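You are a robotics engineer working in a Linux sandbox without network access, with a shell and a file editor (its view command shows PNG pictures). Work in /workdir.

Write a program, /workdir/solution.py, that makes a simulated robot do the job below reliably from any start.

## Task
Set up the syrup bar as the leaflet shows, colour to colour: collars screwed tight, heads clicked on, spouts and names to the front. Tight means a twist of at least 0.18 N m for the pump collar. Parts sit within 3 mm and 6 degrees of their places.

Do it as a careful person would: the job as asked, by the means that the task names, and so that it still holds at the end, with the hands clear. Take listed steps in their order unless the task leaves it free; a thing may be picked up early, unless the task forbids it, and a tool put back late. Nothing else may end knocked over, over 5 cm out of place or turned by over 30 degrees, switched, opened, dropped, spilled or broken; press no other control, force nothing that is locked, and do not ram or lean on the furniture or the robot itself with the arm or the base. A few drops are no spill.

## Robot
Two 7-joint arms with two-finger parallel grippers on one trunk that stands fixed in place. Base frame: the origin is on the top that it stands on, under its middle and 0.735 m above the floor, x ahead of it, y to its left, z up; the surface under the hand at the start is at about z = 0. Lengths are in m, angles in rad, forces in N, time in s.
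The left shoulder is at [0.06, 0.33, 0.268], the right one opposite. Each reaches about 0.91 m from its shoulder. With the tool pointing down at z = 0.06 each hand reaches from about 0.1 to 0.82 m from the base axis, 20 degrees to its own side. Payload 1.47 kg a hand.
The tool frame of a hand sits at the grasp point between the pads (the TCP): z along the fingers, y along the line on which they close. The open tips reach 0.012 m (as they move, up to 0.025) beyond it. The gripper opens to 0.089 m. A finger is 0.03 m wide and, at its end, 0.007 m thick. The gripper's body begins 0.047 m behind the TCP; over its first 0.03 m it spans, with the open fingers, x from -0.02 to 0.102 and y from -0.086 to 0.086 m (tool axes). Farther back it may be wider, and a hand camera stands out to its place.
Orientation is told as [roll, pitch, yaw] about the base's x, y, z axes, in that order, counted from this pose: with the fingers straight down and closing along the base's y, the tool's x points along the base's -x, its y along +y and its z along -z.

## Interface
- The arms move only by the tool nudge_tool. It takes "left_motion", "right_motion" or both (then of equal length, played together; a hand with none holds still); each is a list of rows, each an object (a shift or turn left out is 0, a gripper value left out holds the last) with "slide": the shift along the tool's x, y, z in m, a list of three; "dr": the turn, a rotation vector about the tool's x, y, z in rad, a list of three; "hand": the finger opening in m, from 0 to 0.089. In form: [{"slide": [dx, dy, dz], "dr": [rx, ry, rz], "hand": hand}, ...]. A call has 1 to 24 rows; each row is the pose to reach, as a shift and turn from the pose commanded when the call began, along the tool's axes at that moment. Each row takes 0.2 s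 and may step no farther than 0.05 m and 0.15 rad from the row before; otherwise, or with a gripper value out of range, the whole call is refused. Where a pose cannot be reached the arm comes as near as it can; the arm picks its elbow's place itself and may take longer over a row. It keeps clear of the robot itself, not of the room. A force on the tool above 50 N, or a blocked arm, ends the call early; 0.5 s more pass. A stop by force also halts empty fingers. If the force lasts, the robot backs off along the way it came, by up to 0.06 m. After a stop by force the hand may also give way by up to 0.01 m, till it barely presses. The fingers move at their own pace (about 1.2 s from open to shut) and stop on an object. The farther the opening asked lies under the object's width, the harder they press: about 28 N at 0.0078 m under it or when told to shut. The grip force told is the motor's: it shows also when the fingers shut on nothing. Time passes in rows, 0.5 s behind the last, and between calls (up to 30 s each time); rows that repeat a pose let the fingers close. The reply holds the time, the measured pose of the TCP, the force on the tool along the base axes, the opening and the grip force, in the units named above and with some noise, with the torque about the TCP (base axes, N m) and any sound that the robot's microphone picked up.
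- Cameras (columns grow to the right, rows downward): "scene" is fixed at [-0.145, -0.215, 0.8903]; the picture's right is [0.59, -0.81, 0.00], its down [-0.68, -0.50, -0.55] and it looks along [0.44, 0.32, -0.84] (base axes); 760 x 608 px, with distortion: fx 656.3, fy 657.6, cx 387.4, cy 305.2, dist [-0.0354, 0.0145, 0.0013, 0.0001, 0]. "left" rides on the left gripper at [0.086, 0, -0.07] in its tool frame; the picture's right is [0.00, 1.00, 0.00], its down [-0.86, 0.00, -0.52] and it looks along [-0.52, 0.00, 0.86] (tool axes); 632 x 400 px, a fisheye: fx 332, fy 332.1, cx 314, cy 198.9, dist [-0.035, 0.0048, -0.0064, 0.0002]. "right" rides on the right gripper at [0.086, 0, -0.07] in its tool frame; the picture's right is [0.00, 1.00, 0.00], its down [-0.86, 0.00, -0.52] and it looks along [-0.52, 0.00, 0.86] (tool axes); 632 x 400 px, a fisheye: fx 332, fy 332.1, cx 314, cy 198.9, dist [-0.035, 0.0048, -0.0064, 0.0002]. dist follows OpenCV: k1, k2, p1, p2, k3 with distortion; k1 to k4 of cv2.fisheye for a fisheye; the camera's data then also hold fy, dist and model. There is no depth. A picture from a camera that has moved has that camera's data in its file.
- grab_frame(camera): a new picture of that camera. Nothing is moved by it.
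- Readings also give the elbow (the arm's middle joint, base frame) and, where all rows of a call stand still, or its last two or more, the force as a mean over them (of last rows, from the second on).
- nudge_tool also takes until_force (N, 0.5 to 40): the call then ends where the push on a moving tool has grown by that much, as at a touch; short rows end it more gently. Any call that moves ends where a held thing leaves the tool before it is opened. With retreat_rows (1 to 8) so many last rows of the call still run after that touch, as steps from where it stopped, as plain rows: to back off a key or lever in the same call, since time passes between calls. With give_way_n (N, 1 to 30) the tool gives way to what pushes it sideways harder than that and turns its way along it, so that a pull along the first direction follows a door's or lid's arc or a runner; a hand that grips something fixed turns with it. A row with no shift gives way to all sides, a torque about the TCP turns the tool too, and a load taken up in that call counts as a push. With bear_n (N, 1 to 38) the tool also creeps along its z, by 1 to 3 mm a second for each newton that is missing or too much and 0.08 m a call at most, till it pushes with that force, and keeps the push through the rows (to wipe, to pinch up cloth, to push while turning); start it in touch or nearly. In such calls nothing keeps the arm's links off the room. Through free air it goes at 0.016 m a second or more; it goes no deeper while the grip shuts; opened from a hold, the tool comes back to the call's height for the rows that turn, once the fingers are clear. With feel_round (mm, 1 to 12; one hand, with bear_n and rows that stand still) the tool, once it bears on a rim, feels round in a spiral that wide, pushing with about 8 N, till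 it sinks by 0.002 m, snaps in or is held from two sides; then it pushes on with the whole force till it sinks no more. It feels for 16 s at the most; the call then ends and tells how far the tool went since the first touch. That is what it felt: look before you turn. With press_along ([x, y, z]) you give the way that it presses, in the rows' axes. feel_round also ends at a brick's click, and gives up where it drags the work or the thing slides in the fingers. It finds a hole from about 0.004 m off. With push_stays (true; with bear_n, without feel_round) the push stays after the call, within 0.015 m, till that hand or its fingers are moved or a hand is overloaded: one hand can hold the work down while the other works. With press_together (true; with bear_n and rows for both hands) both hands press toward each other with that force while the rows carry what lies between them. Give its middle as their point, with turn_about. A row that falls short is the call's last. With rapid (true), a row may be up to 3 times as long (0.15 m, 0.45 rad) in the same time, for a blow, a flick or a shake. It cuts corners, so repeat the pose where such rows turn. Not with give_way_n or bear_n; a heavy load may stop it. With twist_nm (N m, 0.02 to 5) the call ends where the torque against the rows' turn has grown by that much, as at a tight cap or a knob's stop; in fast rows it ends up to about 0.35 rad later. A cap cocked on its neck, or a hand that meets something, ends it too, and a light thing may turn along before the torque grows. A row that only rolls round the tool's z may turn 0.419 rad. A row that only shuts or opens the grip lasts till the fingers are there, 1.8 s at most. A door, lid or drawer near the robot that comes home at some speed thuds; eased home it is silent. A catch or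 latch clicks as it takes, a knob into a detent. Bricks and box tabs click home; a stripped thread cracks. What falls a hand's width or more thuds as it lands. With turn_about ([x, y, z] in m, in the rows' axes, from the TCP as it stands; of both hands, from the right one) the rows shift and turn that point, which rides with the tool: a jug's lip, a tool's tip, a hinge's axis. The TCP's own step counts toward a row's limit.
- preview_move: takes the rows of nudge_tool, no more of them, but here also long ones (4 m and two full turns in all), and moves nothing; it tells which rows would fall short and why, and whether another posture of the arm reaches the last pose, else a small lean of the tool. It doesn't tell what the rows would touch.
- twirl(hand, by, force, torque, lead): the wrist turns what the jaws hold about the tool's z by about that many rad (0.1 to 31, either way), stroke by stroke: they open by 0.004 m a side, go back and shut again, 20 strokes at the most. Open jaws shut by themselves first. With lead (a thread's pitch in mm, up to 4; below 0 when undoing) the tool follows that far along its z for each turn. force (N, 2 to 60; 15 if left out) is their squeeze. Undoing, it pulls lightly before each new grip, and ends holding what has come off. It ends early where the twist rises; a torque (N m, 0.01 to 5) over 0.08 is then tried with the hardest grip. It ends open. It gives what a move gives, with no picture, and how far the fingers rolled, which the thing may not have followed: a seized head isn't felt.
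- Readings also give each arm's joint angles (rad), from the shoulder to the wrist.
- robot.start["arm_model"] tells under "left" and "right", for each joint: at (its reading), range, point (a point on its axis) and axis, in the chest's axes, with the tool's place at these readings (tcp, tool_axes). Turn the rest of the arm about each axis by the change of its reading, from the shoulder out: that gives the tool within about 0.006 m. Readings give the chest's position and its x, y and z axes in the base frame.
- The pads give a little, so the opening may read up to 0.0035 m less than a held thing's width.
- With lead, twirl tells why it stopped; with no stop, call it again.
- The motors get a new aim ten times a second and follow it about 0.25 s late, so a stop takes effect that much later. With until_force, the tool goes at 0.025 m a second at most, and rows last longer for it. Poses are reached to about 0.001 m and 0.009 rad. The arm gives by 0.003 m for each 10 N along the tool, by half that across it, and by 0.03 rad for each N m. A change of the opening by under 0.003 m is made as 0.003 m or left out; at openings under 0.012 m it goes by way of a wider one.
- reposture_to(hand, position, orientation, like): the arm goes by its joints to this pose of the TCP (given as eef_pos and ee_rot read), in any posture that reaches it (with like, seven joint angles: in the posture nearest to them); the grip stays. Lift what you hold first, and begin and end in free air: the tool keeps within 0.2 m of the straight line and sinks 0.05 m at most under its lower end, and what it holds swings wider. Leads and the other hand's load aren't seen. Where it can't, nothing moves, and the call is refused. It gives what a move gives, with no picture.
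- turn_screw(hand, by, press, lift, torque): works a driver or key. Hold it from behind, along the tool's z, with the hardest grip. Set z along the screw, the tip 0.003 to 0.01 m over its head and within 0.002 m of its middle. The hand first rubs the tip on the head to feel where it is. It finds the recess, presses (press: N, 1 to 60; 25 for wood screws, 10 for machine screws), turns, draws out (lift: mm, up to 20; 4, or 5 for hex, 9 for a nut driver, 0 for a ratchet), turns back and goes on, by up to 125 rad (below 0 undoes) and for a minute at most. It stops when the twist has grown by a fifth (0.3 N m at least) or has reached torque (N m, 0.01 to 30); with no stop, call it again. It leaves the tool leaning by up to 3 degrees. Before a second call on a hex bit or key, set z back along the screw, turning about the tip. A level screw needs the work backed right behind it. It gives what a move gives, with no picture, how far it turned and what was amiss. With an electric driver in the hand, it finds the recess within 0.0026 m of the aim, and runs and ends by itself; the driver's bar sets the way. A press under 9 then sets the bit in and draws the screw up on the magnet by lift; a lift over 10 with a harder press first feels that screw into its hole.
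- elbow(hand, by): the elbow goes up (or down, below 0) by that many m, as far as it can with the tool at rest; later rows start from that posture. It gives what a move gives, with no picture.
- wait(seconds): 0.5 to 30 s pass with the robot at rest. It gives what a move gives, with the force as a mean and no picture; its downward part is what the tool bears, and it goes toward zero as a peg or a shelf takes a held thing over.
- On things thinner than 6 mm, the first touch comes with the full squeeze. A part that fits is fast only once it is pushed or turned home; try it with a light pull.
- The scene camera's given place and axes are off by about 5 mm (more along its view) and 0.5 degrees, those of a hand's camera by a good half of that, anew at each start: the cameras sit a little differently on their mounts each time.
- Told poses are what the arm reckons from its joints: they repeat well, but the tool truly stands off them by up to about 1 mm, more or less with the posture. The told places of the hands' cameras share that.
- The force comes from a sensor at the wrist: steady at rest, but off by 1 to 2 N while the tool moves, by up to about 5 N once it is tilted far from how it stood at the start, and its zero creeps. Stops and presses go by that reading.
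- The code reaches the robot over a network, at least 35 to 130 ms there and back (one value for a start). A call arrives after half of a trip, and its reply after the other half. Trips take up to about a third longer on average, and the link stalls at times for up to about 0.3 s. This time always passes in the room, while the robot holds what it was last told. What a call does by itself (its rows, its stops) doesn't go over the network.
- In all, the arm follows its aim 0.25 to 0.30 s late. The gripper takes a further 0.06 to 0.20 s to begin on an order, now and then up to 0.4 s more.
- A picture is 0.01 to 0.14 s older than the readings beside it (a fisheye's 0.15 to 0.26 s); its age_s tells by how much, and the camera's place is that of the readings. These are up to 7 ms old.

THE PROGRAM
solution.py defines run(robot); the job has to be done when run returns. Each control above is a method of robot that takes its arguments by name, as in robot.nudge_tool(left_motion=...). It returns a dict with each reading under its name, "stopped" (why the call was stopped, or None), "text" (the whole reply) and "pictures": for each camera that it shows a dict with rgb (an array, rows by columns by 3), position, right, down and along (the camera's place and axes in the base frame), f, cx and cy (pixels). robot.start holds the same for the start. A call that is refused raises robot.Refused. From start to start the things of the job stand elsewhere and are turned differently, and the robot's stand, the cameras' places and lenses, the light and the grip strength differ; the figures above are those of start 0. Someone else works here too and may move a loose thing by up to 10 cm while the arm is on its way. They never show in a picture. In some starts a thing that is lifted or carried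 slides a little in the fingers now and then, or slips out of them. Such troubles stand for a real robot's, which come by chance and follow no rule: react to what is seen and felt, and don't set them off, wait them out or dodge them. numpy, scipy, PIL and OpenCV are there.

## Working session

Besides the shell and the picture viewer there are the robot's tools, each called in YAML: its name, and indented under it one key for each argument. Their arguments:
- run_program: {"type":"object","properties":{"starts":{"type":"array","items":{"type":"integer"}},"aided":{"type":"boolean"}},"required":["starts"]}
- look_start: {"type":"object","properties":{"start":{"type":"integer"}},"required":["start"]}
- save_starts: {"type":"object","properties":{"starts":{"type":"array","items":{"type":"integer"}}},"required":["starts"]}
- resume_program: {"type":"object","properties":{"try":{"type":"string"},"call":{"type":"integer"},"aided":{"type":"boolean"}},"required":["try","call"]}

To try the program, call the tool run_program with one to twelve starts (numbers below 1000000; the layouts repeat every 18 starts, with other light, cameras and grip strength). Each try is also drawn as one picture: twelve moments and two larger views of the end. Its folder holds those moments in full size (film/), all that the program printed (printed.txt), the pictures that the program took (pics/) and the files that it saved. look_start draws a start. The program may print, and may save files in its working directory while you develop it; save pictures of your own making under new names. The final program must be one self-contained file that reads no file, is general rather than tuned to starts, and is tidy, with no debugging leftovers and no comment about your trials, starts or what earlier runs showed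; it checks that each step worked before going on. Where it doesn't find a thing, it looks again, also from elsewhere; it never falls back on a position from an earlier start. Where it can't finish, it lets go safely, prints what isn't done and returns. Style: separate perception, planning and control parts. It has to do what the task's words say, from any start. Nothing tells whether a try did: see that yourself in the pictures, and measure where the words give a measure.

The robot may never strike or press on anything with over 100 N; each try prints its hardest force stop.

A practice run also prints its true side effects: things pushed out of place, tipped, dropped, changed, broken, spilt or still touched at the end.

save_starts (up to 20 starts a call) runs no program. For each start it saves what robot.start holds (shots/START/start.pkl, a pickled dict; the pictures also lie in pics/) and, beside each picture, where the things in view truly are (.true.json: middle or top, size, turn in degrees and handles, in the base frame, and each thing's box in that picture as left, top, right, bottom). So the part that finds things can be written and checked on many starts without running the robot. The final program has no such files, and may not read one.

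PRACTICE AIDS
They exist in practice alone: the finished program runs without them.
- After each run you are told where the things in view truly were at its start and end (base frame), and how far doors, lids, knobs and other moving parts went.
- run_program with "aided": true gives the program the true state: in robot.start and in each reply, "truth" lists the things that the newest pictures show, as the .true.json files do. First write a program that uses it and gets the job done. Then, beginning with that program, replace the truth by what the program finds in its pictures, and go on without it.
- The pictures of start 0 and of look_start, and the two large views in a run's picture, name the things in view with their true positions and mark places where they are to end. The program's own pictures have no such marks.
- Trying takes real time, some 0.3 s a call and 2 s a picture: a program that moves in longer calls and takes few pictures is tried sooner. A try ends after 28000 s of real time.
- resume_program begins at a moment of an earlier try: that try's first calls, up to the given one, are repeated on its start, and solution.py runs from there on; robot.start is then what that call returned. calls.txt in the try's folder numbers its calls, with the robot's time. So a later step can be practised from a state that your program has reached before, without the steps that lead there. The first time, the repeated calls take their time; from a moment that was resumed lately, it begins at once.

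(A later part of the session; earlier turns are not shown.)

```bash
cd /workdir && cat src/h_hands.py
```

```text
# ======================================================================================
# Control: both arms getting about, looking and handling things
# ======================================================================================

# Where the hands look round from: side, the tool's x, y, z, and the direction from it to its camera.
LOOKOUTS = (('left', 0.36, 0.2, 0.4, 0.0), ('right', 0.36, -0.2, 0.4, 0.0), ('left', 0.3, 0.25, 0.38, -1.6),
            ('left', 0.33, 0.33, 0.36, -2.1), ('left', 0.36, 0.45, 0.38, 0.3), ('left', 0.24, 0.42, 0.36, 1.6),
            ('left', 0.3, 0.1, 0.28, -0.6), ('right', 0.3, -0.25, 0.36, -1.3), ('right', 0.25, -0.1, 0.3, 2.8),
            ('right', 0.3, 0.05, 0.36, 1.4), ('right', 0.33, 0.05, 0.28, 0.2))
# Tries at a seat: towards the hand's camera, along the closing line, and about the upright.
AIMS = ((0, 0, 0), (0, 0, 0), (0.0015, 0, 0), (-0.0015, 0, 0), (0, 0.0015, 0.044), (0, -0.0015, -0.044))
GUARD = 9               # N; ends a move that should touch nothing
BOTTLE_WEIGHT = 1.2     # N, at the least
STEM_FORCE = 18         # N, at the most, to slide a head on to its stem
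CLICK_FORCE = 42        # N, at the most, to click it home
CADDY_RELIEF = 11       # N taken off the caddy's weight to slide it; it is too heavy to be lifted
TWIST = 0.25            # N m; the task asks for 0.18
THREAD_PITCH = 3        # mm


class Hands:
    """The two arms at work in a scene, which they keep up to date."""

    def __init__(self, robot, scene):
        self.robot, self.scene = robot, scene
        self.arms = {side: Arm(robot, side) for side in SIDES}
        self.errand = None      # the side and the tool pose that the last travel was for

    # ---- getting about

    def now(self):
        return {side: arm.joints for side, arm in self.arms.items()}

    def busy(self):
        return next((arm for arm in self.arms.values() if arm.hold), None)

    def travel(self, arm, postures):
        """Goes to the last of the postures, with the other arm clear of all of them."""
        self.errand = arm.side, tool_at(arm.side, postures[0])
        for each in self.arms.values():
            each.rise()
        paths = plan_travel(arm.side, postures, self.scene.things, arm.riding(), self.now())
        if paths is None:
            raise Trouble(f'the {arm.side} arm has no clear way')
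        self.arms[other(arm.side)].follow(paths[0])
        arm.follow(paths[1])

    def sidestep(self, arm, distances):
        idle = self.arms[other(arm.side)]
        tool = plan_sidestep(arm.side, arm.pose, self.scene.things, arm.riding(), idle.joints, distances)
        DBG.say('sidestep', ((tool - arm.pose)[:3, 3] * 1000).round())  #D
        arm.move(tool, step=0.006, until_force=GUARD)

    def recover(self):
        """Brings the hands up, holding nothing but a part that is still on its way."""
        if self.errand:
            self.scene.snags.append(Thing('snag', *self.errand))
        for arm in self.arms.values():
            arm.rest()
            if arm.hold and arm.hold.part.pose is not None:
                arm.hold = None
            elif arm.hold and not arm.still_holds():
                self.scene.upset.add(arm.hold.part)
                arm.hold = None
            if not arm.hold and arm.is_low():
                arm.grip(min(arm.gap + 0.015, WIDE_OPEN))
        for _, arm in itertools.product(range(3), self.arms.values()):
            try:
                arm.rise()
            except Trouble:
                self.sidestep(arm, (0.025, 0.05))

    # ---- looking

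    def look(self, arm):
        arm.rest()
        reply = self.robot.grab_frame(camera=arm.side)
        DBG.reply(reply)  #D
        view = view_from(reply['pictures'][arm.side], arm.side, self.arms)
        self.scene.follow_rack(view)
        return view

    def look_from(self, side, x, y, z, bearing, lean=0.0):
        """The view from a high place, in a list that is empty if the hand can't go there."""
        arm, things = self.arms[side], self.scene.things
        for each in self.arms.values():
            each.rise()
        postures, price = Space(side, things, arm.riding()).rate([[tool_down(x, y, z, bearing + np.pi, lean)]])
        if np.isinf(price[0]) or not plan_travel(side, postures[0], things, arm.riding(), self.now()):
            return []
        self.travel(arm, postures[0])
        return [self.look(arm)]

    def survey(self):
        scene = self.scene
        views = [view_from(picture, camera, self.arms) for camera, picture in self.robot.start['pictures'].items()]
        scene.find_room(views)
        for arm in self.arms.values():
            arm.go(raised(arm.pose, max(0.36 - arm.pose[2, 3], 0.01)))
        for lookout in LOOKOUTS:
            views += self.look_from(*lookout)
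            scene.find_room(views)
        views = [view for view in views if view.fisheye]
        scene.survey(views, [arm.mount for arm in self.arms.values()])
        scene.find_room(views)
        DBG.survey(self)  #D

    def look_round(self, part, spot):
        """Close views of a spot from three sides, from high enough to clear the part that may be there."""
        things, fingers, views = self.scene.things, finger_balls(WIDE_OPEN), []
        low = spot[2] + 0.06 + np.ptp(part.corners, axis=0).max() / 2
        places = list(itertools.product((0, 0.06, 0.14), (0, 0.06), (0, -0.5, 0.5)))
        for bearing in np.pi + np.array([-2.1, 0, 2.1]):
            tools = [tool_down(*spot[:2], low + up, bearing + turn + np.pi) @ pose_of((back, 0, 0))
                     for up, back, turn in places]
            ways = sorted(reaches(tools, things, fingers), key=lambda way: way.price + 0.1 * way.choice)
            way = next((way for way in ways if has_room(way, things, fingers, self.now())), None)
            if way:
                arm = self.arms[way.side]
                self.travel(arm, way.postures)
                arm.grip(WIDE_OPEN)
                arm.move(tools[way.choice], step=0.02, until_force=GUARD)
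                views.append(self.look(arm))
        return views

    def search(self):
        """Looks round until nothing is missing, beginning where it was last seen."""
        scene, views = self.scene, []
        held = [arm.hold.part for arm in self.arms.values() if arm.hold]
        lost = [thing for thing in scene.missing() if thing not in held]
        near = next((scene.last_seen[thing][:2, 3] for thing in lost if thing in scene.last_seen), np.zeros(2))
        for lookout in sorted(LOOKOUTS, key=lambda lookout: length(lookout[1:3] - near)):
            if not lost:
                return
            views += self.look_from(*lookout)
            for thing in lost if len(views) > 1 else ():
                if thing not in scene.upset:
                    scene.find(thing, views, RECOGNISED + 0.15 * (len(views) < 5))
                    DBG.found(thing)  #D
            lost = [thing for thing in lost if thing.pose is None]
        if lost and not held:
            self.search_fallen(views)

    def search_fallen(self, views):
        """Takes a close look at the spots where the views show the colours of missing parts."""
        scene = self.scene
        scene.lose(*scene.gone([thing for thing in scene.loose if thing.pose is not None], views))
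        for part in scene.missing() if scene.caddy.pose is not None else ():
            for spot in scene.landing_spots(part, views):
                DBG.say('spot', part, spot.round(3), round(part.score, 2))  #D
                scene.recognise(part, spot, self.look_round(part, spot))
                DBG.found(part)  #D
                if part.pose is not None:
                    scene.upset.add(part)
                    break

    def inspect(self, arm, body, views):
        """Adds a view, and refits what the hand holds and the things that it is about to meet."""
        scene, hold, view = self.scene, arm.hold, self.look(arm)
        views.append(view)
        if hold:
            if not arm.still_holds():
                raise Trouble(f'the {hold.part} has left the fingers')
            if scene.track_held(hold, arm.pose, view) < 0.7 * hold.agreement:
                hold.in_doubt = True
                raise Trouble(f'the {hold.part} seems to have slipped in the fingers')
        near = [thing for thing in scene.loose if thing.pose is not None and thing not in body
                and not scene.is_seated(thing) and length((thing.pose - arm.pose)[:2, 3]) < 0.25]
        lost = scene.gone(near, [view]) + ([] if not body or scene.refit(body, views) else body)
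        if lost:
            scene.lose(*lost)
            raise Trouble('not where it was: ' + names(lost))
        return view

    def show(self, arm):
        """Holds a part out for the other hand's camera, to see from two sides how it lies in the fingers."""
        hold, helper, towards = arm.hold, self.arms[other(arm.side)], MIRROR[arm.side]
        helper.grip(WIDE_OPEN)
        lean = np.clip(upright_lean(hold.in_hand), -0.55, 0.55)
        self.look_from(arm.side, 0.28, -0.08 * towards, 0.38, 0.7 * towards, lean)
        views = self.look_from(helper.side, 0.28, 0.11 * towards, 0.38, np.pi / 2 * towards, -0.6) + [self.look(arm)]
        self.locate(arm, views)
        hold.agreement = min(self.scene.track_held(hold, arm.pose, views[-1]), 0.85 * hold.agreement)
        hold.in_doubt = False

    def locate(self, arm, views):
        if not arm.still_holds() or not self.scene.locate_held(arm.hold, arm.pose, views):
            arm.hold.misses += 1
            raise Trouble(f'the {arm.hold.part} is not seen in the fingers')

    # ---- handling

    def take(self, transfer, beside=()):
        """Closes a hand on a thing, looking at it, and at the things beside it, again on the way down."""
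        thing, grip, grasp = transfer.thing, transfer.grip, transfer.grasp
        arm, fingers, views = self.arms[transfer.pick.side], finger_balls(grip.opening), []
        body = [thing, *beside] if thing in self.scene.loose else []
        if abs(arm.gap - grip.opening) > 0.003:
            arm.rise()
            arm.grip(grip.opening)
        self.travel(arm, transfer.pick.postures)
        sunk = carry(thing.pose, thing.corners)[:, 2].max() - (thing.pose @ grasp)[2, 3] + fingertip(grip.opening)
        for move, height, step, force in ((arm.go, sunk + 0.015, 0.02, GUARD), (arm.move, 0, 0.003, 5)):
            self.inspect(arm, body, views)
            if not reaches([thing.pose @ grasp], self.scene.others(thing), fingers, sides=[arm.side]):
                raise Trouble(f'there is no room for the hand at the {thing}')
            move(raised(thing.pose @ grasp, height), step=step, until_force=force)
        self.inspect(arm, body, views)
        if apart(arm.pose, thing.pose @ grasp) > 0.004:
            raise Trouble(f'the {thing} is not between the fingers')
        arm.grip(grip.squeeze)
        DBG.note('took', thing, arm)  #D
        if abs(arm.gap - grip.width) > 0.003:
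            raise Trouble(f'the fingers did not close on the {thing}')
        return arm

    def pick(self, transfer):
        part, arm = transfer.thing, self.take(transfer)
        in_hand = gripped(part.kind, transfer.grip, inverse(arm.pose) @ part.pose, transfer.grasp)
        arm.hold = Hold(part, transfer.grip, in_hand, transfer.put and (transfer.pick.postures, arm.pose))
        axis = part.pose[:3, 2]
        self.scene.lose(part)
        if part in self.scene.upset and part.kind == 'pump' and axis[2] > 0.7:      # its tube may stick in a hole
            arm.move(shifted(arm.pose, GRIPS['pump'].entry * axis), step=0.006, until_force=GUARD)
        arm.go(raised(arm.pose, 0.03), step=0.006)
        if part in self.scene.upset:        # it may lie against or under something
            self.sidestep(arm, (0, 0.03, 0.06, 0.12))
        arm.rise()
        DBG.picked(arm)  #D
        return arm

    def pass_on(self, giver):
        """Hands a part to the other hand, which takes it by another end; returns that arm."""
        scene, hold, part, taker = self.scene, giver.hold, giver.hold.part, self.arms[other(giver.side)]
        meeting = plan_pass(part, hold.grip, hold.in_hand, scene.seat(part), scene.things, giver.side, self.now())
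        if meeting is None:
            hold.misses += 1
            raise Trouble(f'the other hand cannot take the {part} as it is held')
        taker.rise()
        taker.grip(meeting.grip.opening)
        self.travel(giver, meeting.postures[giver.side][:1])
        space = Space(taker.side, scene.things, taker.riding(), giver.joints, giver.riding())
        path = space.path(taker.joints, meeting.postures[taker.side][-1])
        if path is None:
            raise Trouble(f'the {taker.side} arm has no clear way')
        taker.follow(path)
        empty, opening = taker, meeting.grip.opening
        try:
            self.close_in(giver, taker, meeting)
            taker.hold, giver.hold = Hold(part, meeting.grip, inverse(taker.pose) @ giver.pose @ hold.in_hand), None
            taker.hold.in_doubt = True
            empty, opening = giver, hold.grip.opening
        finally:
            empty.grip(opening)
            empty.move(empty.pose @ pose_of((0, 0, -STAND_OFF)), step=0.008)
        return taker

    def close_in(self, giver, taker, meeting):
        """Brings the fingers of one hand round the part in the other, and shuts them."""
        hold, views = giver.hold, [self.look(giver)]
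        for back, step in ((0.045, 0.015), (0, 0.003)):
            views.append(self.look(taker))
            self.locate(giver, views)
            goal = giver.pose @ hold.in_hand @ meeting.grasp
            ours, theirs = hand_balls(meeting.grip, meeting.grasp), hand_balls(hold.grip, inverse(hold.in_hand))
            room = gaps_between(ours[:, :3], ours[:, 3], theirs).min()
            if length(turn_of(inverse(goal) @ taker.pose)) > 0.5 or room < -0.001:
                raise Trouble(f'the {hold.part} lies otherwise in the fingers than it seemed')
            taker.go(goal @ pose_of((0, 0, -back)), step=step, until_force=6)
        taker.grip(meeting.grip.squeeze)
        DBG.note('passed', hold.part, taker)  #D
        if abs(taker.gap - meeting.grip.width) > 0.003:
            hold.misses += 1
            raise Trouble(f'the other hand did not close on the {hold.part}')

    def put_back(self, arm):
        """Sets the held part down where this hand took it from, or else on a free spot."""
        hold = arm.hold
        way = hold.way_back or plan_set_down(hold.part, hold.in_hand, arm.gap, self.scene.things, arm.side)
        if way is None:
            raise Trouble(f'there is no room to set the {hold.part} down')
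        postures, tool = way
        self.travel(arm, postures)
        arm.go(raised(tool, arm.pose[2, 3] - tool[2, 3]))
        if not arm.move(raised(tool, 0.025), step=0.01, until_force=5):
            arm.move(raised(tool, -0.02), step=0.002, until_force=4)
        arm.release(hold.part)

    def put(self, arm):
        """Sets the held part on its seat, and keeps hold of it."""
        scene, hold, part, views = self.scene, arm.hold, arm.hold.part, []
        grip, supports = GRIPS[part.kind], scene.supports(part)
        if hold.in_doubt:
            self.show(arm)
        way = plan_put(part, hold.in_hand, scene.seat(part), scene.things, arm.side, self.now())
        if way is None:
            hold.misses, hold.grip = hold.misses + 1, hold.grip._replace(fits=())
            raise Trouble(f'the {part} cannot be brought to its place as it is held')

        def aim_at(forward=0, sideways=0, yaw=0):
            tool = scene.seat(part) @ flat_pose(0, 0, grip.fits[way.choice] + yaw) @ inverse(hold.in_hand)
            return shifted(tool, level_axes(tool)[:, :2] @ (forward, sideways))

        self.travel(arm, way.postures)
        self.inspect(arm, supports, views)
        above = raised(aim_at(), grip.entry + 0.008)
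        if arm.move(above, step=0.02, until_force=GUARD) or apart(arm.pose, above) > 0.008:
            hold.misses += 3
            raise Trouble(f'something is in the way of the {part}')
        for offset in AIMS[:None if hold.misses else 2]:
            view = self.inspect(arm, supports, views[:1])
            if part.kind == 'card':
                scene.fit_slot(part, view)
            if self.lower(arm, aim_at(*offset)):
                part.pose = raised(scene.seat(part) @ flat_pose(0, 0, grip.fits[way.choice]), grip.proud)
                return
        hold.misses, hold.in_doubt = hold.misses + 1, True
        raise Trouble(f'the {part} does not go in')

    def lower(self, arm, aim):
        """One try at a seat; tells whether the held part went in. If not, the hand is above the seat again."""
        part, idle, pushed = arm.hold.part, arm.force, np.zeros(3)
        grip = GRIPS[part.kind]
        deep_enough = aim[2, 3] + grip.proud + grip.spare
        arm.go(raised(aim, grip.entry + 0.004), step=0.002)
        DBG.note('over', part, arm)  #D
        stopped = grip.entry > 0.04 and arm.move(raised(aim, 0.03), step=0.004, until_force=grip.force)
        stopped = stopped or arm.move(raised(aim, -0.005 - 0.0006 * grip.force), step=0.0015, until_force=grip.force)
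        DBG.note(f'down {(arm.pose - aim)[2, 3] * 1000:.1f} {bool(stopped)}', part, arm)  #D
        if stopped and arm.still_holds() and deep_enough <= arm.pose[2, 3] < aim[2, 3] + 0.03:
            if part.kind == 'head':
                pushed, _ = arm.press(idle, STEM_FORCE, deep_enough - grip.spare / 2)
            else:
                arm.feel_down()
            DBG.note(f'felt {(arm.pose - aim)[2, 3] * 1000:.1f}', part, arm)  #D
        if not arm.still_holds():
            raise Trouble(f'the {part} has left the fingers')
        reached = arm.pose
        if stopped and reached[2, 3] < deep_enough:
            return True
        arm.push(-pushed * UP)
        arm.go(raised(reached, aim[2, 3] + grip.entry + 0.008 - reached[2, 3]), step=0.01)
        if part.kind in ('pump', 'collar', 'head') and (idle - arm.rest())[2] > BOTTLE_WEIGHT:
            DBG.note('STUCK', part, arm)  #D
            arm.move(reached, step=0.002, until_force=grip.force)       # it is on, and has lifted the bottle
            return True
        return False

    def drag(self, transfer, goal):
        """Takes hold of a thing and slides or turns it to the goal without lifting it."""
        scene, thing = self.scene, transfer.thing
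        self.travel(self.arms[transfer.pick.side], np.vstack([transfer.put.postures, transfer.pick.postures]))
        start, arm = thing.pose, self.take(transfer)
        scene.homes.setdefault(thing, thing.pose)
        in_hand = inverse(arm.pose) @ thing.pose
        feel = {'bear_n': CADDY_RELIEF, 'press_along': [0, 0, -1]} if thing is scene.caddy else {'until_force': 15}
        arm.move(shifted(goal, (thing.pose - start)[:3, 3]) @ inverse(in_hand), step=0.003, **feel)
        thing.pose = levelled(arm.pose @ in_hand, start[2, 3])
        DBG.note(f'dragged {goal[:2, 3].round(3)} {np.degrees(yaw_of(goal)):.0f}', thing, arm)  #D
        arm.release(thing)
        return arm

    def tighten(self, collar, arm):
        """Screws a collar down, with the hand that holds it if that holds it well and can turn there."""
        scene = self.scene
        if arm and (apart(arm.pose @ arm.hold.in_hand, collar.pose) > 0.004
                    or not can_twirl(arm.side, arm.joints, scene.others(collar), self.now()[other(arm.side)])):
            arm.release(collar)
            arm = None
        if arm is None:
            transfer = plan_twirl(collar, scene.things, self.now())
            if transfer is None:
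                raise Trouble(f'no hand can turn the {collar}')
            arm = self.take(transfer, scene.supports(collar))
        reply = arm.twirl(by=20, force=20, torque=TWIST, lead=THREAD_PITCH)
        DBG.note(f'twirl {reply["stopped"]} {reply.get("fingers rolled")} {reply.get("heard")}', collar, arm)  #D
        arm.release(collar)
        if 'torque asked' not in str(reply['stopped']):
            raise Trouble(f'the {collar} did not come tight')
        collar.pose = scene.seat(collar)
        return arm

    def click(self, head):
        """Presses a head home with the shut fingertips."""
        way, home = plan_press(self.scene.seat(head), self.scene.others(head), self.now())
        if way is None:
            raise Trouble(f'no hand can press the {head}')
        arm = self.arms[way.side]
        arm.rise()
        arm.grip(0)
        self.travel(arm, way.postures)
        arm.go(raised(home, 0.016), step=0.01, until_force=GUARD)
        idle = arm.rest()
        arm.move(home, step=0.0015, until_force=4)
        pushed, snapped = arm.press(idle, CLICK_FORCE, home[2, 3] - 0.004)
        clicked = snapped or abs(arm.pose[2, 3] - home[2, 3]) < 0.0015 and (arm.force - idle)[2] > CLICK_FORCE
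        DBG.note(f'press {(arm.pose - home)[2, 3] * 1000:.1f} {snapped}', head, arm)  #D
        arm.push(0.012 * UP - pushed)
        arm.grip(0.07)
        if not clicked:
            raise Trouble(f'the {head} did not click')
        head.pose = self.scene.seat(head)
        return arm
```

```bash
cd /workdir && cat src/i_job.py src/e_scene.py
```

```text
# ======================================================================================
# The job
# ======================================================================================

PLACE_TOLERANCE, SPOUT_TOLERANCE = 0.003, np.radians(4)
MOST_TROUBLES = 40


class Job:
    """The leaflet's steps, each checked and tried again where it went wrong."""

    def __init__(self, robot):
        self.scene = Scene()
        self.hands = Hands(robot, self.scene)
        self.done, self.clicked, self.troubles = set(), set(), 0

    def pending(self, kinds=KINDS):
        return [part for kind in kinds for part in self.scene.parts[kind].values()
                if part not in self.done or not self.scene.is_seated(part)]

    def persist(self, step, *arguments, tries=12):
        """Does a step, after each trouble anew; tells whether it was done."""
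        self.scene.snags.clear()
        for _ in range(tries):
            try:
                step(*arguments)
                DBG.snap(self)  #D
                return True
            except Trouble as trouble:
                print(f'Trouble: {trouble}')
                DBG.trouble(self)  #D
                self.troubles += 1
                if self.troubles > MOST_TROUBLES:
                    raise
            with contextlib.suppress(Trouble):
                self.hands.recover()
        return False

    def verify(self, part, view, proud=0.0):
        """Checks that the view shows a part in its place."""
        scene = self.scene
        believed = part.pose
        if not scene.refit([part], [view], ON_ITS_SEAT):
            scene.lose(part)
            raise Trouble(f'the {part} is not seen in its place')
        error = inverse(raised(scene.seat(part), proud)) @ part.pose
        DBG.say(f'verify {(error[:3, 3] * 1000).round(1)} {np.degrees(wrap(yaw_of(error), np.pi / 2)):.1f}', part)  #D
        part.pose = pose_of(believed[:3, 3], part.pose[:3, :3])
        if part.kind == 'bottle':
            scene.refit([part], [view])
        if part.kind == 'head' and abs(yaw_of(error)) > SPOUT_TOLERANCE:
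            raise Trouble(f'the spout of the {part} is not to the front')
        if length(error[:3, 3]) > PLACE_TOLERANCE + proud:
            raise Trouble(f'the {part} does not sit well')

    def fit_head(self, head, arm):
        """Lets go of a head on its stem, or else turns its spout to the front; then clicks it on."""
        scene, hands = self.scene, self.hands
        if arm:
            arm.release(head)
        else:
            goal = pose_of(head.pose[:3, 3], scene.seat(head)[:3, :3])
            transfer = plan_transfer(head, goal, scene.things, hands.now())
            if transfer is None:
                raise Trouble(f'no hand can turn the {head}')
            arm = hands.drag(transfer, goal)
        if head not in self.clicked:
            self.verify(head, hands.look(arm), GRIPS['head'].proud)
            arm = hands.click(head)
            self.clicked.add(head)
        return arm

    def fetch(self, parts):
        """Picks up one of the parts: one that has fallen, or else the handiest."""
        scene, hands = self.scene, self.hands
        found = [part for part in parts if part.pose is not None]
        fallen = [part for part in found if tilt_of(part.pose) > 0.1]
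        for plan, group in ((plan_rescue, fallen), (plan_transfer, set(found) - set(fallen)), (plan_rescue, found)):
            transfers = [plan(part, scene.seat(part), scene.things, hands.now()) for part in found if part in group]
            if any(transfers):
                transfer = min(filter(None, transfers), key=lambda each: (each.thing not in scene.upset, each.price))
                self.done.discard(transfer.thing)
                self.clicked.discard(transfer.thing)
                return hands.pick(transfer)
        for part in found:
            in_stand = part.kind in scene.stands and part not in scene.upset
            transfer = not in_stand and plan_haul(part, scene.things, hands.now())
            if transfer:
                hands.put_back(hands.pick(transfer))
                raise Trouble(f'the {part} was hemmed in')
        scene.lose(*parts)
        raise Trouble('out of sight or reach: ' + names(parts))

    def advance(self, kinds):
        """Brings the next part to its place and fastens it."""
        scene, hands = self.scene, self.hands
        arm = hands.busy()
        if arm and arm.hold.misses >= (5 if arm.hold.part.kind in scene.stands else 2):
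            hands.put_back(arm)
        hands.search()
        if not any(map(scene.is_seated, scene.loose)):
            self.shift(plan_caddy_slide)
        arm, pending = hands.busy(), self.pending(kinds)
        if not pending:
            return
        parts = [part for part in pending if part.kind == pending[0].kind]
        if scene.caddy.pose is None or arm and arm.hold.part not in parts:
            if arm:
                hands.put_back(arm)
            raise Trouble('the work so far is not as it was')
        seated = [part for part in parts if scene.is_seated(part) and part.kind in ('collar', 'head')]
        if not arm and not seated:
            arm = self.fetch(parts)
        part = arm.hold.part if arm else seated[0]
        while arm and not arm.hold.grip.fits:
            arm = hands.pass_on(arm)
        if arm:
            hands.put(arm)
        if part.kind == 'collar':
            arm = hands.tighten(part, arm)
        elif part.kind == 'head':
            arm = self.fit_head(part, arm)
        else:
            arm.release(part)
        self.verify(part, hands.look(arm))
        self.done.add(part)

    def assemble(self, kinds):
        while self.pending(kinds):
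            if not self.persist(self.advance, kinds):
                raise Trouble('the next part could not be fitted')

    def shift(self, plan):
        """Slides the caddy or the rack for as long as plan(scene, postures) asks for it."""
        scene, hands = self.scene, self.hands
        for _ in range(3):
            slide = plan(scene, hands.now())
            if not slide:
                return
            if hands.busy():
                hands.put_back(hands.busy())
            else:
                hands.drag(*slide)
                if slide[0].thing is scene.caddy:
                    scene.lose(scene.caddy)
            hands.search()

    def look_over(self):
        """Looks at the whole bar; what is amiss becomes pending again."""
        scene, views = self.scene, []
        x, y, _ = carry(scene.caddy.pose, (0, -0.04, 0))
        for turn, side in itertools.product((0, 0.6, -0.6, 1.4, -1.4, np.pi), SIDES):
            views = views or self.hands.look_from(side, x, y, 0.29, yaw_of(scene.caddy.pose) - np.pi / 2 + turn)
        for view in views:
            scene.lose(*scene.gone([part for part in self.done if part.pose is not None], [view]))
            for head in filter(scene.is_seated, scene.parts['head'].values()):
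                scene.refit([head], [view])
                if abs(yaw_of(inverse(scene.caddy.pose) @ head.pose)) > 1.2 * SPOUT_TOLERANCE:
                    self.done.discard(head)

    def work(self):
        DBG.resume(self)  #D
        self.persist(self.hands.survey, tries=3)
        self.assemble(KINDS[:-1])
        self.persist(self.shift, plan_rack_slide, tries=3)
        try:
            self.assemble(KINDS)
            self.persist(self.look_over, tries=2)
            self.assemble(KINDS)
        finally:
            self.let_go()
            if not self.persist(self.shift, plan_rack_return, tries=3):
                print('Not done: the rack is not back in its place')

    def let_go(self):
        """Ends with the hands empty and clear of everything."""
        for _ in range(3):
            with contextlib.suppress(Trouble):
                self.hands.recover()
                if not self.hands.busy():
                    return
                self.hands.put_back(self.hands.busy())


def run(robot):
    job = Job(robot)
    DBG.job = job  #D
    try:
        job.work()
    except Trouble as trouble:
        print(f'Giving up: {trouble}')
    job.let_go()
    print('Not done: ' + names(job.pending()) if job.pending() else 'The syrup bar is set up.')
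    DBG.end()  #D


# ======================================================================================
# Perception: what is known about the room
# ======================================================================================

def turns(count, period, origin=(0, 0, 0)):
    return [flat_pose(0, 0, k * period / count) @ pose_of(origin) for k in range(count)]


def facing_robot(pose):
    return pose @ flat_pose(0, 0, np.pi * (pose[:3, 1] @ pose[:3, 3] < 0))


# How things stand before they are picked up, in the order in which they are looked for.
RESTS = {'caddy': turns(72, 2 * np.pi, (0, -POCKET_Y, 0)), 'bottle': turns(6, np.pi / 2),
         'card': turns(18, np.pi, HOLDER_FLOOR * UP), 'head': turns(24, 2 * np.pi),
         'pump': turns(1, 0, RACK_TOP * UP), 'collar': turns(1, 0)}
# How parts come to lie when they have fallen: turns about their z, then about x, then about y (degrees).
FALLS = {'bottle': [(0, 90, 0), (0, 65, 0), (0, 115, 0), (0, 30, 0), (0, 180, 0)],
         'pump': [(0, tilt, 0) for tilt in (85, 102, 65, 40, 125)],
         'collar': [(0, 90, 0), (0, 40, 0)],
         'head': [(0, 180, 0), (77, 83, 0), (-77, 83, 0)],
         'card': [(0, 90, 0), (0, 65, 0), (0, 90, 25), (0, 25, 0), (0, 90, 65)]}
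ANY_WAY = (0.006, 0.006, 0.006, 0.15, 0.15, 0.15)
ON_ITS_FOOT = (0.006, 0.006, 0, 0, 0, 0.15)
NEARLY_KNOWN = (0.003, 0.003, 0, 0, 0, 0.08)
IN_ITS_ROW = (0.003, 0.003, 0, 0, 0, 0)
IN_THE_CADDY = (0.003, 0.003, 0, 0, 0, 0.02)
ON_ITS_SEAT = (0.002, 0.002, 0.003, 0, 0, 0.15)
HELD_FAST = (0.0006, 0.0005, 0.0005, 0, 0, 0)
SLIPPED = (0.003, 0.0005, 0.003, 0.005, 0.1, 0)
TWISTING = {'head': 0.05, 'card': 0.01}     # how far these may turn between the pads unnoticed
RECOGNISED, STILL_THERE = 0.4, 0.28      # the shares of an outline that have to show


class Scene:
    """The things in the room. Those that are not found, or are in a hand, have no pose."""

    def __init__(self):
        self.leaflet, self.caddy, self.rack, self.holder = map(Thing, ('leaflet', 'caddy', 'rack', 'holder'))
        self.walls = {facing: Thing('wall') for facing in (0, np.pi / 2, -np.pi / 2)}
        self.parts = {kind: {colour: Thing(kind, colour) for colour in COLOURS} for kind in SEAT_HEIGHTS}
        self.loose = [self.caddy] + [part for kind in list(RESTS)[1:] for part in self.parts[kind].values()]
        self.fixtures = [self.leaflet, self.rack, self.holder, *self.walls.values()]
        self.stands = {'pump': self.rack, 'card': self.holder}
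        self.last_seen = {}
        self.upset = set()  # parts that may have fallen over
        self.homes = {}     # where things stood before a hand slid them
        self.snags = []     # tool poses on the way to which the present step has gone wrong

    @property
    def things(self):
        return self.loose + self.fixtures + self.snags

    def others(self, thing):
        return [each for each in self.things if each is not thing]

    def supports(self, part):
        return [self.parts[kind][part.colour] for kind in BENEATH[part.kind]] or [self.caddy]

    def seat(self, part):
        """Where a part belongs: squared to the caddy, and in line with the parts beneath it."""
        seat, beneath = seat_of(part.kind, part.colour, self.caddy.pose), self.supports(part)[0]
        if beneath is not self.caddy:
            seat[:2, 3] = beneath.pose[:2, 3]
        return seat

    def is_seated(self, thing):
        return self.caddy.pose is not None and is_at_seat(thing, self.caddy.pose)

    def lose(self, *things):
        for thing in things:
            if thing.pose is not None:
                self.last_seen[thing], thing.pose = thing.pose, None

    def missing(self):
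        return [thing for thing in self.loose if thing.pose is None]

    def find_room(self, views):
        if self.leaflet.pose is None:
            anchors = itertools.product(np.arange(0.38, 0.63, 0.08), np.arange(-0.2, 0.3, 0.08),
                                        np.radians(np.arange(-114, -65, 4)))
            poses = [flat_pose(*anchor) for anchor in anchors]
            self.leaflet.pose = best_match(self.leaflet, views, [], poses, 0.048)[1]
        if self.leaflet.pose is not None:
            hand_views = [view for view in views if view.fisheye]
            adjust([self.leaflet], hand_views, [], (0.02, 0.02, 0, 0, 0, 0.1), reaches=(8, 4))
        for facing, wall in self.walls.items():
            wall.pose = find_wall(views, [self.leaflet], facing)

    def free_cells(self):
        """The cells of the table on which a thing that is not yet found may stand."""
        cells = np.insert(TABLE_GRID[1::3, 1::3], 2, 0.015, axis=2)
        solid = [thing for thing in self.things if thing not in self.stands.values()]
        free = ((obstacles_of(solid).distance(cells) > 0.004)
                & (obstacles_of(self.walls.values()).distance(cells) > 0.02)
                & (gaps_between(cells, 0, FEET) > 0) & (cells[..., 0] > 0))
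        return free.repeat(3, 0).repeat(3, 1)

    def find(self, thing, views, least=RECOGNISED):
        """Looks for a thing all over the table, where it was last seen and where it belongs."""
        thing.pose, best, rests = None, (0.0, None), RESTS[thing.kind]
        if thing is self.caddy and thing in self.last_seen:     # once filled, it looks alike both ways round
            rests = [rest for rest in rests if rest[:3, 0] @ self.last_seen[thing][:3, 0] > 0]
        spots = list(guesses(thing, views, self.things, rests, self.free_cells()))
        if thing in self.last_seen:
            spots.append([self.last_seen[thing]])
            if self.caddy.pose is not None:
                spots.append([seat_of(thing.kind, thing.colour, self.caddy.pose)])
        for poses in spots:
            thing.pose = best_match(thing, views, self.things, poses, 0.016)[1]
            if thing.pose is not None:
                adjust([thing], views, self.things, ON_ITS_FOOT, reaches=(5, 3, 2))
                share, seen = support(thing, views, self.things)
                thing.score = share, seen  #D
                if share > least and seen > 0.5 and share * seen / (seen + 1) > best[0]:
                    best = share * seen / (seen + 1), thing.pose
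        thing.pose = best[1]
        if thing.pose is not None:
            self.follow_up(thing)

    def follow_up(self, thing):
        """Places what goes with a thing that has been found: its stand, its load, or what it hides beneath it."""
        if thing.kind in self.stands:
            self.place_stand(thing.kind)
        if thing is self.caddy and thing in self.last_seen:
            for part in self.loose:
                if is_at_seat(part, self.last_seen[thing]):
                    part.pose = thing.pose @ inverse(self.last_seen[thing]) @ part.pose
        for beneath in self.supports(thing) if self.is_seated(thing) else ():
            if beneath.pose is None:
                beneath.pose = self.last_seen.get(beneath)

    def landing_spots(self, part, views):
        """Yields the points, near the table or near something on it, at which a fallen part may lie."""
        heights = np.array([0.005, 0.02, 0.035, 0.055, 0.09, 0.115, 0.135, 0.175])
        cells = np.array([np.insert(TABLE_GRID[1::3, 1::3], 2, height, axis=2) for height in heights])
        bearers = obstacles_of(thing for thing in self.things if thing.kind not in ('wall', 'leaflet'))
        allowed = ((np.minimum(bearers.distance(cells), cells[..., 2]) < length(part.solids[0].half) + 0.01)
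                   & (obstacles_of(self.walls.values()).distance(cells) > 0)
                   & (gaps_between(cells, 0, MAST_BALLS) > 0) & (cells[..., 0] > -0.03))
        return blobs(part, views, self.things, heights, allowed.repeat(3, 1).repeat(3, 2))

    def recognise(self, part, spot, views):
        """Finds a part near a spot, however it lies, in close views from several sides."""
        heights = np.arange(max(spot[2] - 0.04, 0.002), spot[2] + 0.04, 0.006)
        spot = next(blobs(part, views, self.things, heights, length(TABLE_GRID - spot[:2]) < 0.05), spot)
        falls = [pose_of(turn=Rotation.from_euler('zxy', fall, degrees=True).as_matrix()) for fall in FALLS[part.kind]]
        rests = [RESTS[part.kind][0]] + [raised(fall, -carry(fall, part.corners)[:, 2].min()) for fall in falls]
        middle, best = part.solids[0].frame[:3, 3], (RECOGNISED, None)
        for rest, (slack, weight) in itertools.product(rests, ((ON_ITS_FOOT, 1.0), (ANY_WAY, 0.9))):
            poses = [turn @ rest for turn in turns(36, 2 * np.pi)]
            poses = [shifted(pose, (spot - carry(pose, middle)) * np.sign(slack[:3])) for pose in poses]
            part.pose = best_match(part, views, self.things, poses, 0.024)[1]
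            if part.pose is not None:
                adjust([part], views, self.things, slack, reaches=(12, 9, 6, 4, 3, 2), pivot=pose_of(spot))
                share, seen = support(part, views, self.things)
                DBG.tried(part, share, seen)  #D
                if weight * share * seen / (seen + 0.2) > best[0]:
                    best = weight * share * seen / (seen + 0.2), part.pose
        part.pose = best[1]
        part.score = best[0]  #D
        if part.pose is not None:
            self.read_mark(part, views)

    def read_mark(self, part, views):
        """Settles which way round a card or a collar is; where the views don't tell, it stays as believed."""
        if part.kind in MARKS:
            poses = [part.pose] + [part.pose @ flip for flip in MARKS[part.kind].flips]
            DBG.say('marks', part, np.round([pattern(part, pose, views, self.things) for pose in poses], 2))  #D
            part.pose = max(poses, key=lambda pose: pattern(part, pose, views, self.things))

    def read_spout(self, head, view):
        """Looks all round a head for its spout."""
        poses = [head.pose @ turn for turn in turns(120, 2 * np.pi)]
        head.pose = poses[evidence(head, poses, view, self.things).argmax()]

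    def place_stand(self, kind):
        """The rack and the holder stand under their rows of three. Cards face the robot, square to their row."""
        stand = self.stands[kind]
        row = [part for part in self.parts[kind].values()
               if part.pose is not None and np.allclose(part.pose[2], RESTS[kind][0][2], atol=0.001)]
        spots = np.array([part.pose[:2, 3] for part in row])
        if len(row) == 3 and abs(cdist(spots, spots).max() - 2 * PITCH[kind]) < 0.015:
            along = np.linalg.svd(spots - spots.mean(0))[2][0]
            stand.pose = facing_robot(flat_pose(*spots.mean(0), np.arctan2(along[1], along[0])))
        for card in row if kind == 'card' else ():
            in_row = stand.pose is not None and abs((inverse(stand.pose) @ card.pose)[1, 3]) < 0.008
            card.pose = pose_of(card.pose[:3, 3], stand.pose[:3, :3]) if in_row else facing_robot(card.pose)

    def survey(self, views, mounts):
        """Finds what is missing, then fits all things and the cameras' mounts together; twice over."""
        for least in (0.7 * RECOGNISED, RECOGNISED):
            for thing in self.loose:
                if thing.pose is None or support(thing, views, self.things)[0] < 0.5:
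                    self.find(thing, views, least)
            adjust([thing for thing in self.loose if thing.pose is not None], views, self.things, ON_ITS_FOOT, mounts)
            for kind in self.stands:
                self.place_stand(kind)

    def refit(self, body, views, slack=None):
        """Fits things that stand together to close views; tells whether the newest view still shows them."""
        before = [thing.pose for thing in body]
        slack = slack or (IN_ITS_ROW if body[0].kind == 'card' else NEARLY_KNOWN)
        adjust(body, views, self.things, slack, reaches=(9, 6, 4, 3, 2, 2), pivot=pose_of(body[0].pose[:3, 3]))
        if body[0].kind == 'head' and tilt_of(body[0].pose) < 0.1:
            self.read_spout(body[0], views[-1])
            adjust(body, views, self.things, slack, pivot=pose_of(body[0].pose[:3, 3]))
        shares, seen = np.array([support(thing, views[-1:], self.things) for thing in body]).T
        DBG.fit(body, views, shares, seen)  #D
        if seen.max() > 0.25 and shares @ seen > STILL_THERE * seen.sum():
            return True
        for thing, pose in zip(body, before):
            thing.pose = pose
        return seen.max() <= 0.25

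    def follow_rack(self, view):
        """Finds the rack anew if the view shows that it has been pushed."""
        if self.rack.pose is None or not self.gone([self.rack], [view]):
            return
        things = self.others(self.rack)
        poses = [self.rack.pose @ flat_pose(0, 0, angle) for angle in np.linspace(-0.5, 0.5, 11)]
        match = Thing('rack', pose=best_match(self.rack, [view], things, poses, 0.048)[1])
        if match.pose is not None:
            adjust([match], [view], things, ON_ITS_FOOT)
            share, seen = support(match, [view], things)
            if share > 0.5 and seen > 0.8:
                DBG.say('rack followed', (inverse(self.rack.pose) @ match.pose)[:2, 3].round(3), share)  #D
                self.homes.setdefault(self.rack, self.rack.pose)
                self.rack.pose = match.pose

    def fit_slot(self, card, view):
        """Refines the caddy's pose by the slot of this card alone."""
        seat = self.seat(card)
        slot = Thing('slot', pose=seat)
        adjust([slot], [view], [], IN_THE_CADDY, reaches=(8, 6, 4, 3, 2), pivot=seat)
        DBG.say('   slot', ((inverse(seat) @ slot.pose)[:2, 3] * 1000).round(1))  #D
        self.caddy.pose = levelled(slot.pose @ inverse(seat) @ self.caddy.pose)

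    def gone(self, things, views):
        """Those of the things that the views should show well and don't."""
        lost = []
        for thing in things:
            before = thing.pose
            adjust([thing], views, self.things, NEARLY_KNOWN, reaches=(6, 3))
            share, seen = support(thing, views, self.things)
            thing.pose = before
            if seen > 0.6 and share < 0.5 * STILL_THERE:
                lost.append(thing)
        return lost

    def fit_held(self, part, pads, views, slack, twisting):
        slack = slack[:5] + (twisting * TWISTING.get(part.kind, 0),)
        adjust([part], views, self.things, slack, reaches=(4, 3, 2, 2), pivot=pads)

    def track_held(self, hold, tool, view):
        """Refines a held part's pose; returns the share of its outline that the hand's view confirms."""
        part = Thing(hold.part.kind, hold.part.colour, tool @ hold.in_hand, held=True)
        self.fit_held(part, tool @ hold.pads(), [view], HELD_FAST, 1)
        outline = Outline(part, part.pose, view, scenery_for(part, view, self.things))
        ends = np.abs(outline.normals[:, 0]) < 0.85       # the edges along the fingers stay when it slips
        agreement = 0.0
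        if ends.any():
            miss, clear = outline.edges(3)
            agreement = np.mean(((np.abs(miss) < 1.8) & (clear > 0.3))[ends])
        DBG.fit([part], [view], [agreement], [0], 'held')  #D
        view.robot_solids = view.robot_solids + part.placed()
        hold.in_hand = inverse(tool) @ part.pose
        return agreement

    def locate_held(self, hold, tool, views):
        """Finds a part anew that may have slid, swung and twisted between the pads; tells whether it is seen."""
        part, pads = Thing(hold.part.kind, hold.part.colour, held=True), tool @ hold.pads()
        twists = np.linspace(-1, 1, 5) if part.kind in TWISTING else [0]
        best = STILL_THERE, None
        for slid, spans in ((0, (0.008,)), (0.01, (0.02, 0.008))):
            part.pose = shifted(tool @ hold.in_hand, slid * tool[:3, 2])
            for span in spans:
                slips = [pads @ pose_of(turn=(0, 30 * span * swing, 15 * span * twist)) @ inverse(pads) @ part.pose
                         for swing in np.linspace(-1, 1, int(1000 * span) + 1) for twist in twists]
                match = best_match(part, views, self.things, slips, span, tool[:3, [0, 2]].T)[1]
                part.pose = part.pose if match is None else match
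            for _ in range(2):
                self.fit_held(part, pads, views, SLIPPED, 5)
            best = max(best, (support(part, views, self.things)[0], part.pose), key=lambda each: each[0])
        part.pose = best[1]
        if part.pose is None:
            return False
        DBG.fit([part], views, *[support(part, [view], self.things)[:1] for view in (views[0], views[-1])], 'shown')  #D
        if hold.part in self.upset and part.kind == 'card':
            self.read_mark(part, views)
        hold.in_hand = inverse(tool) @ part.pose
        return True
```

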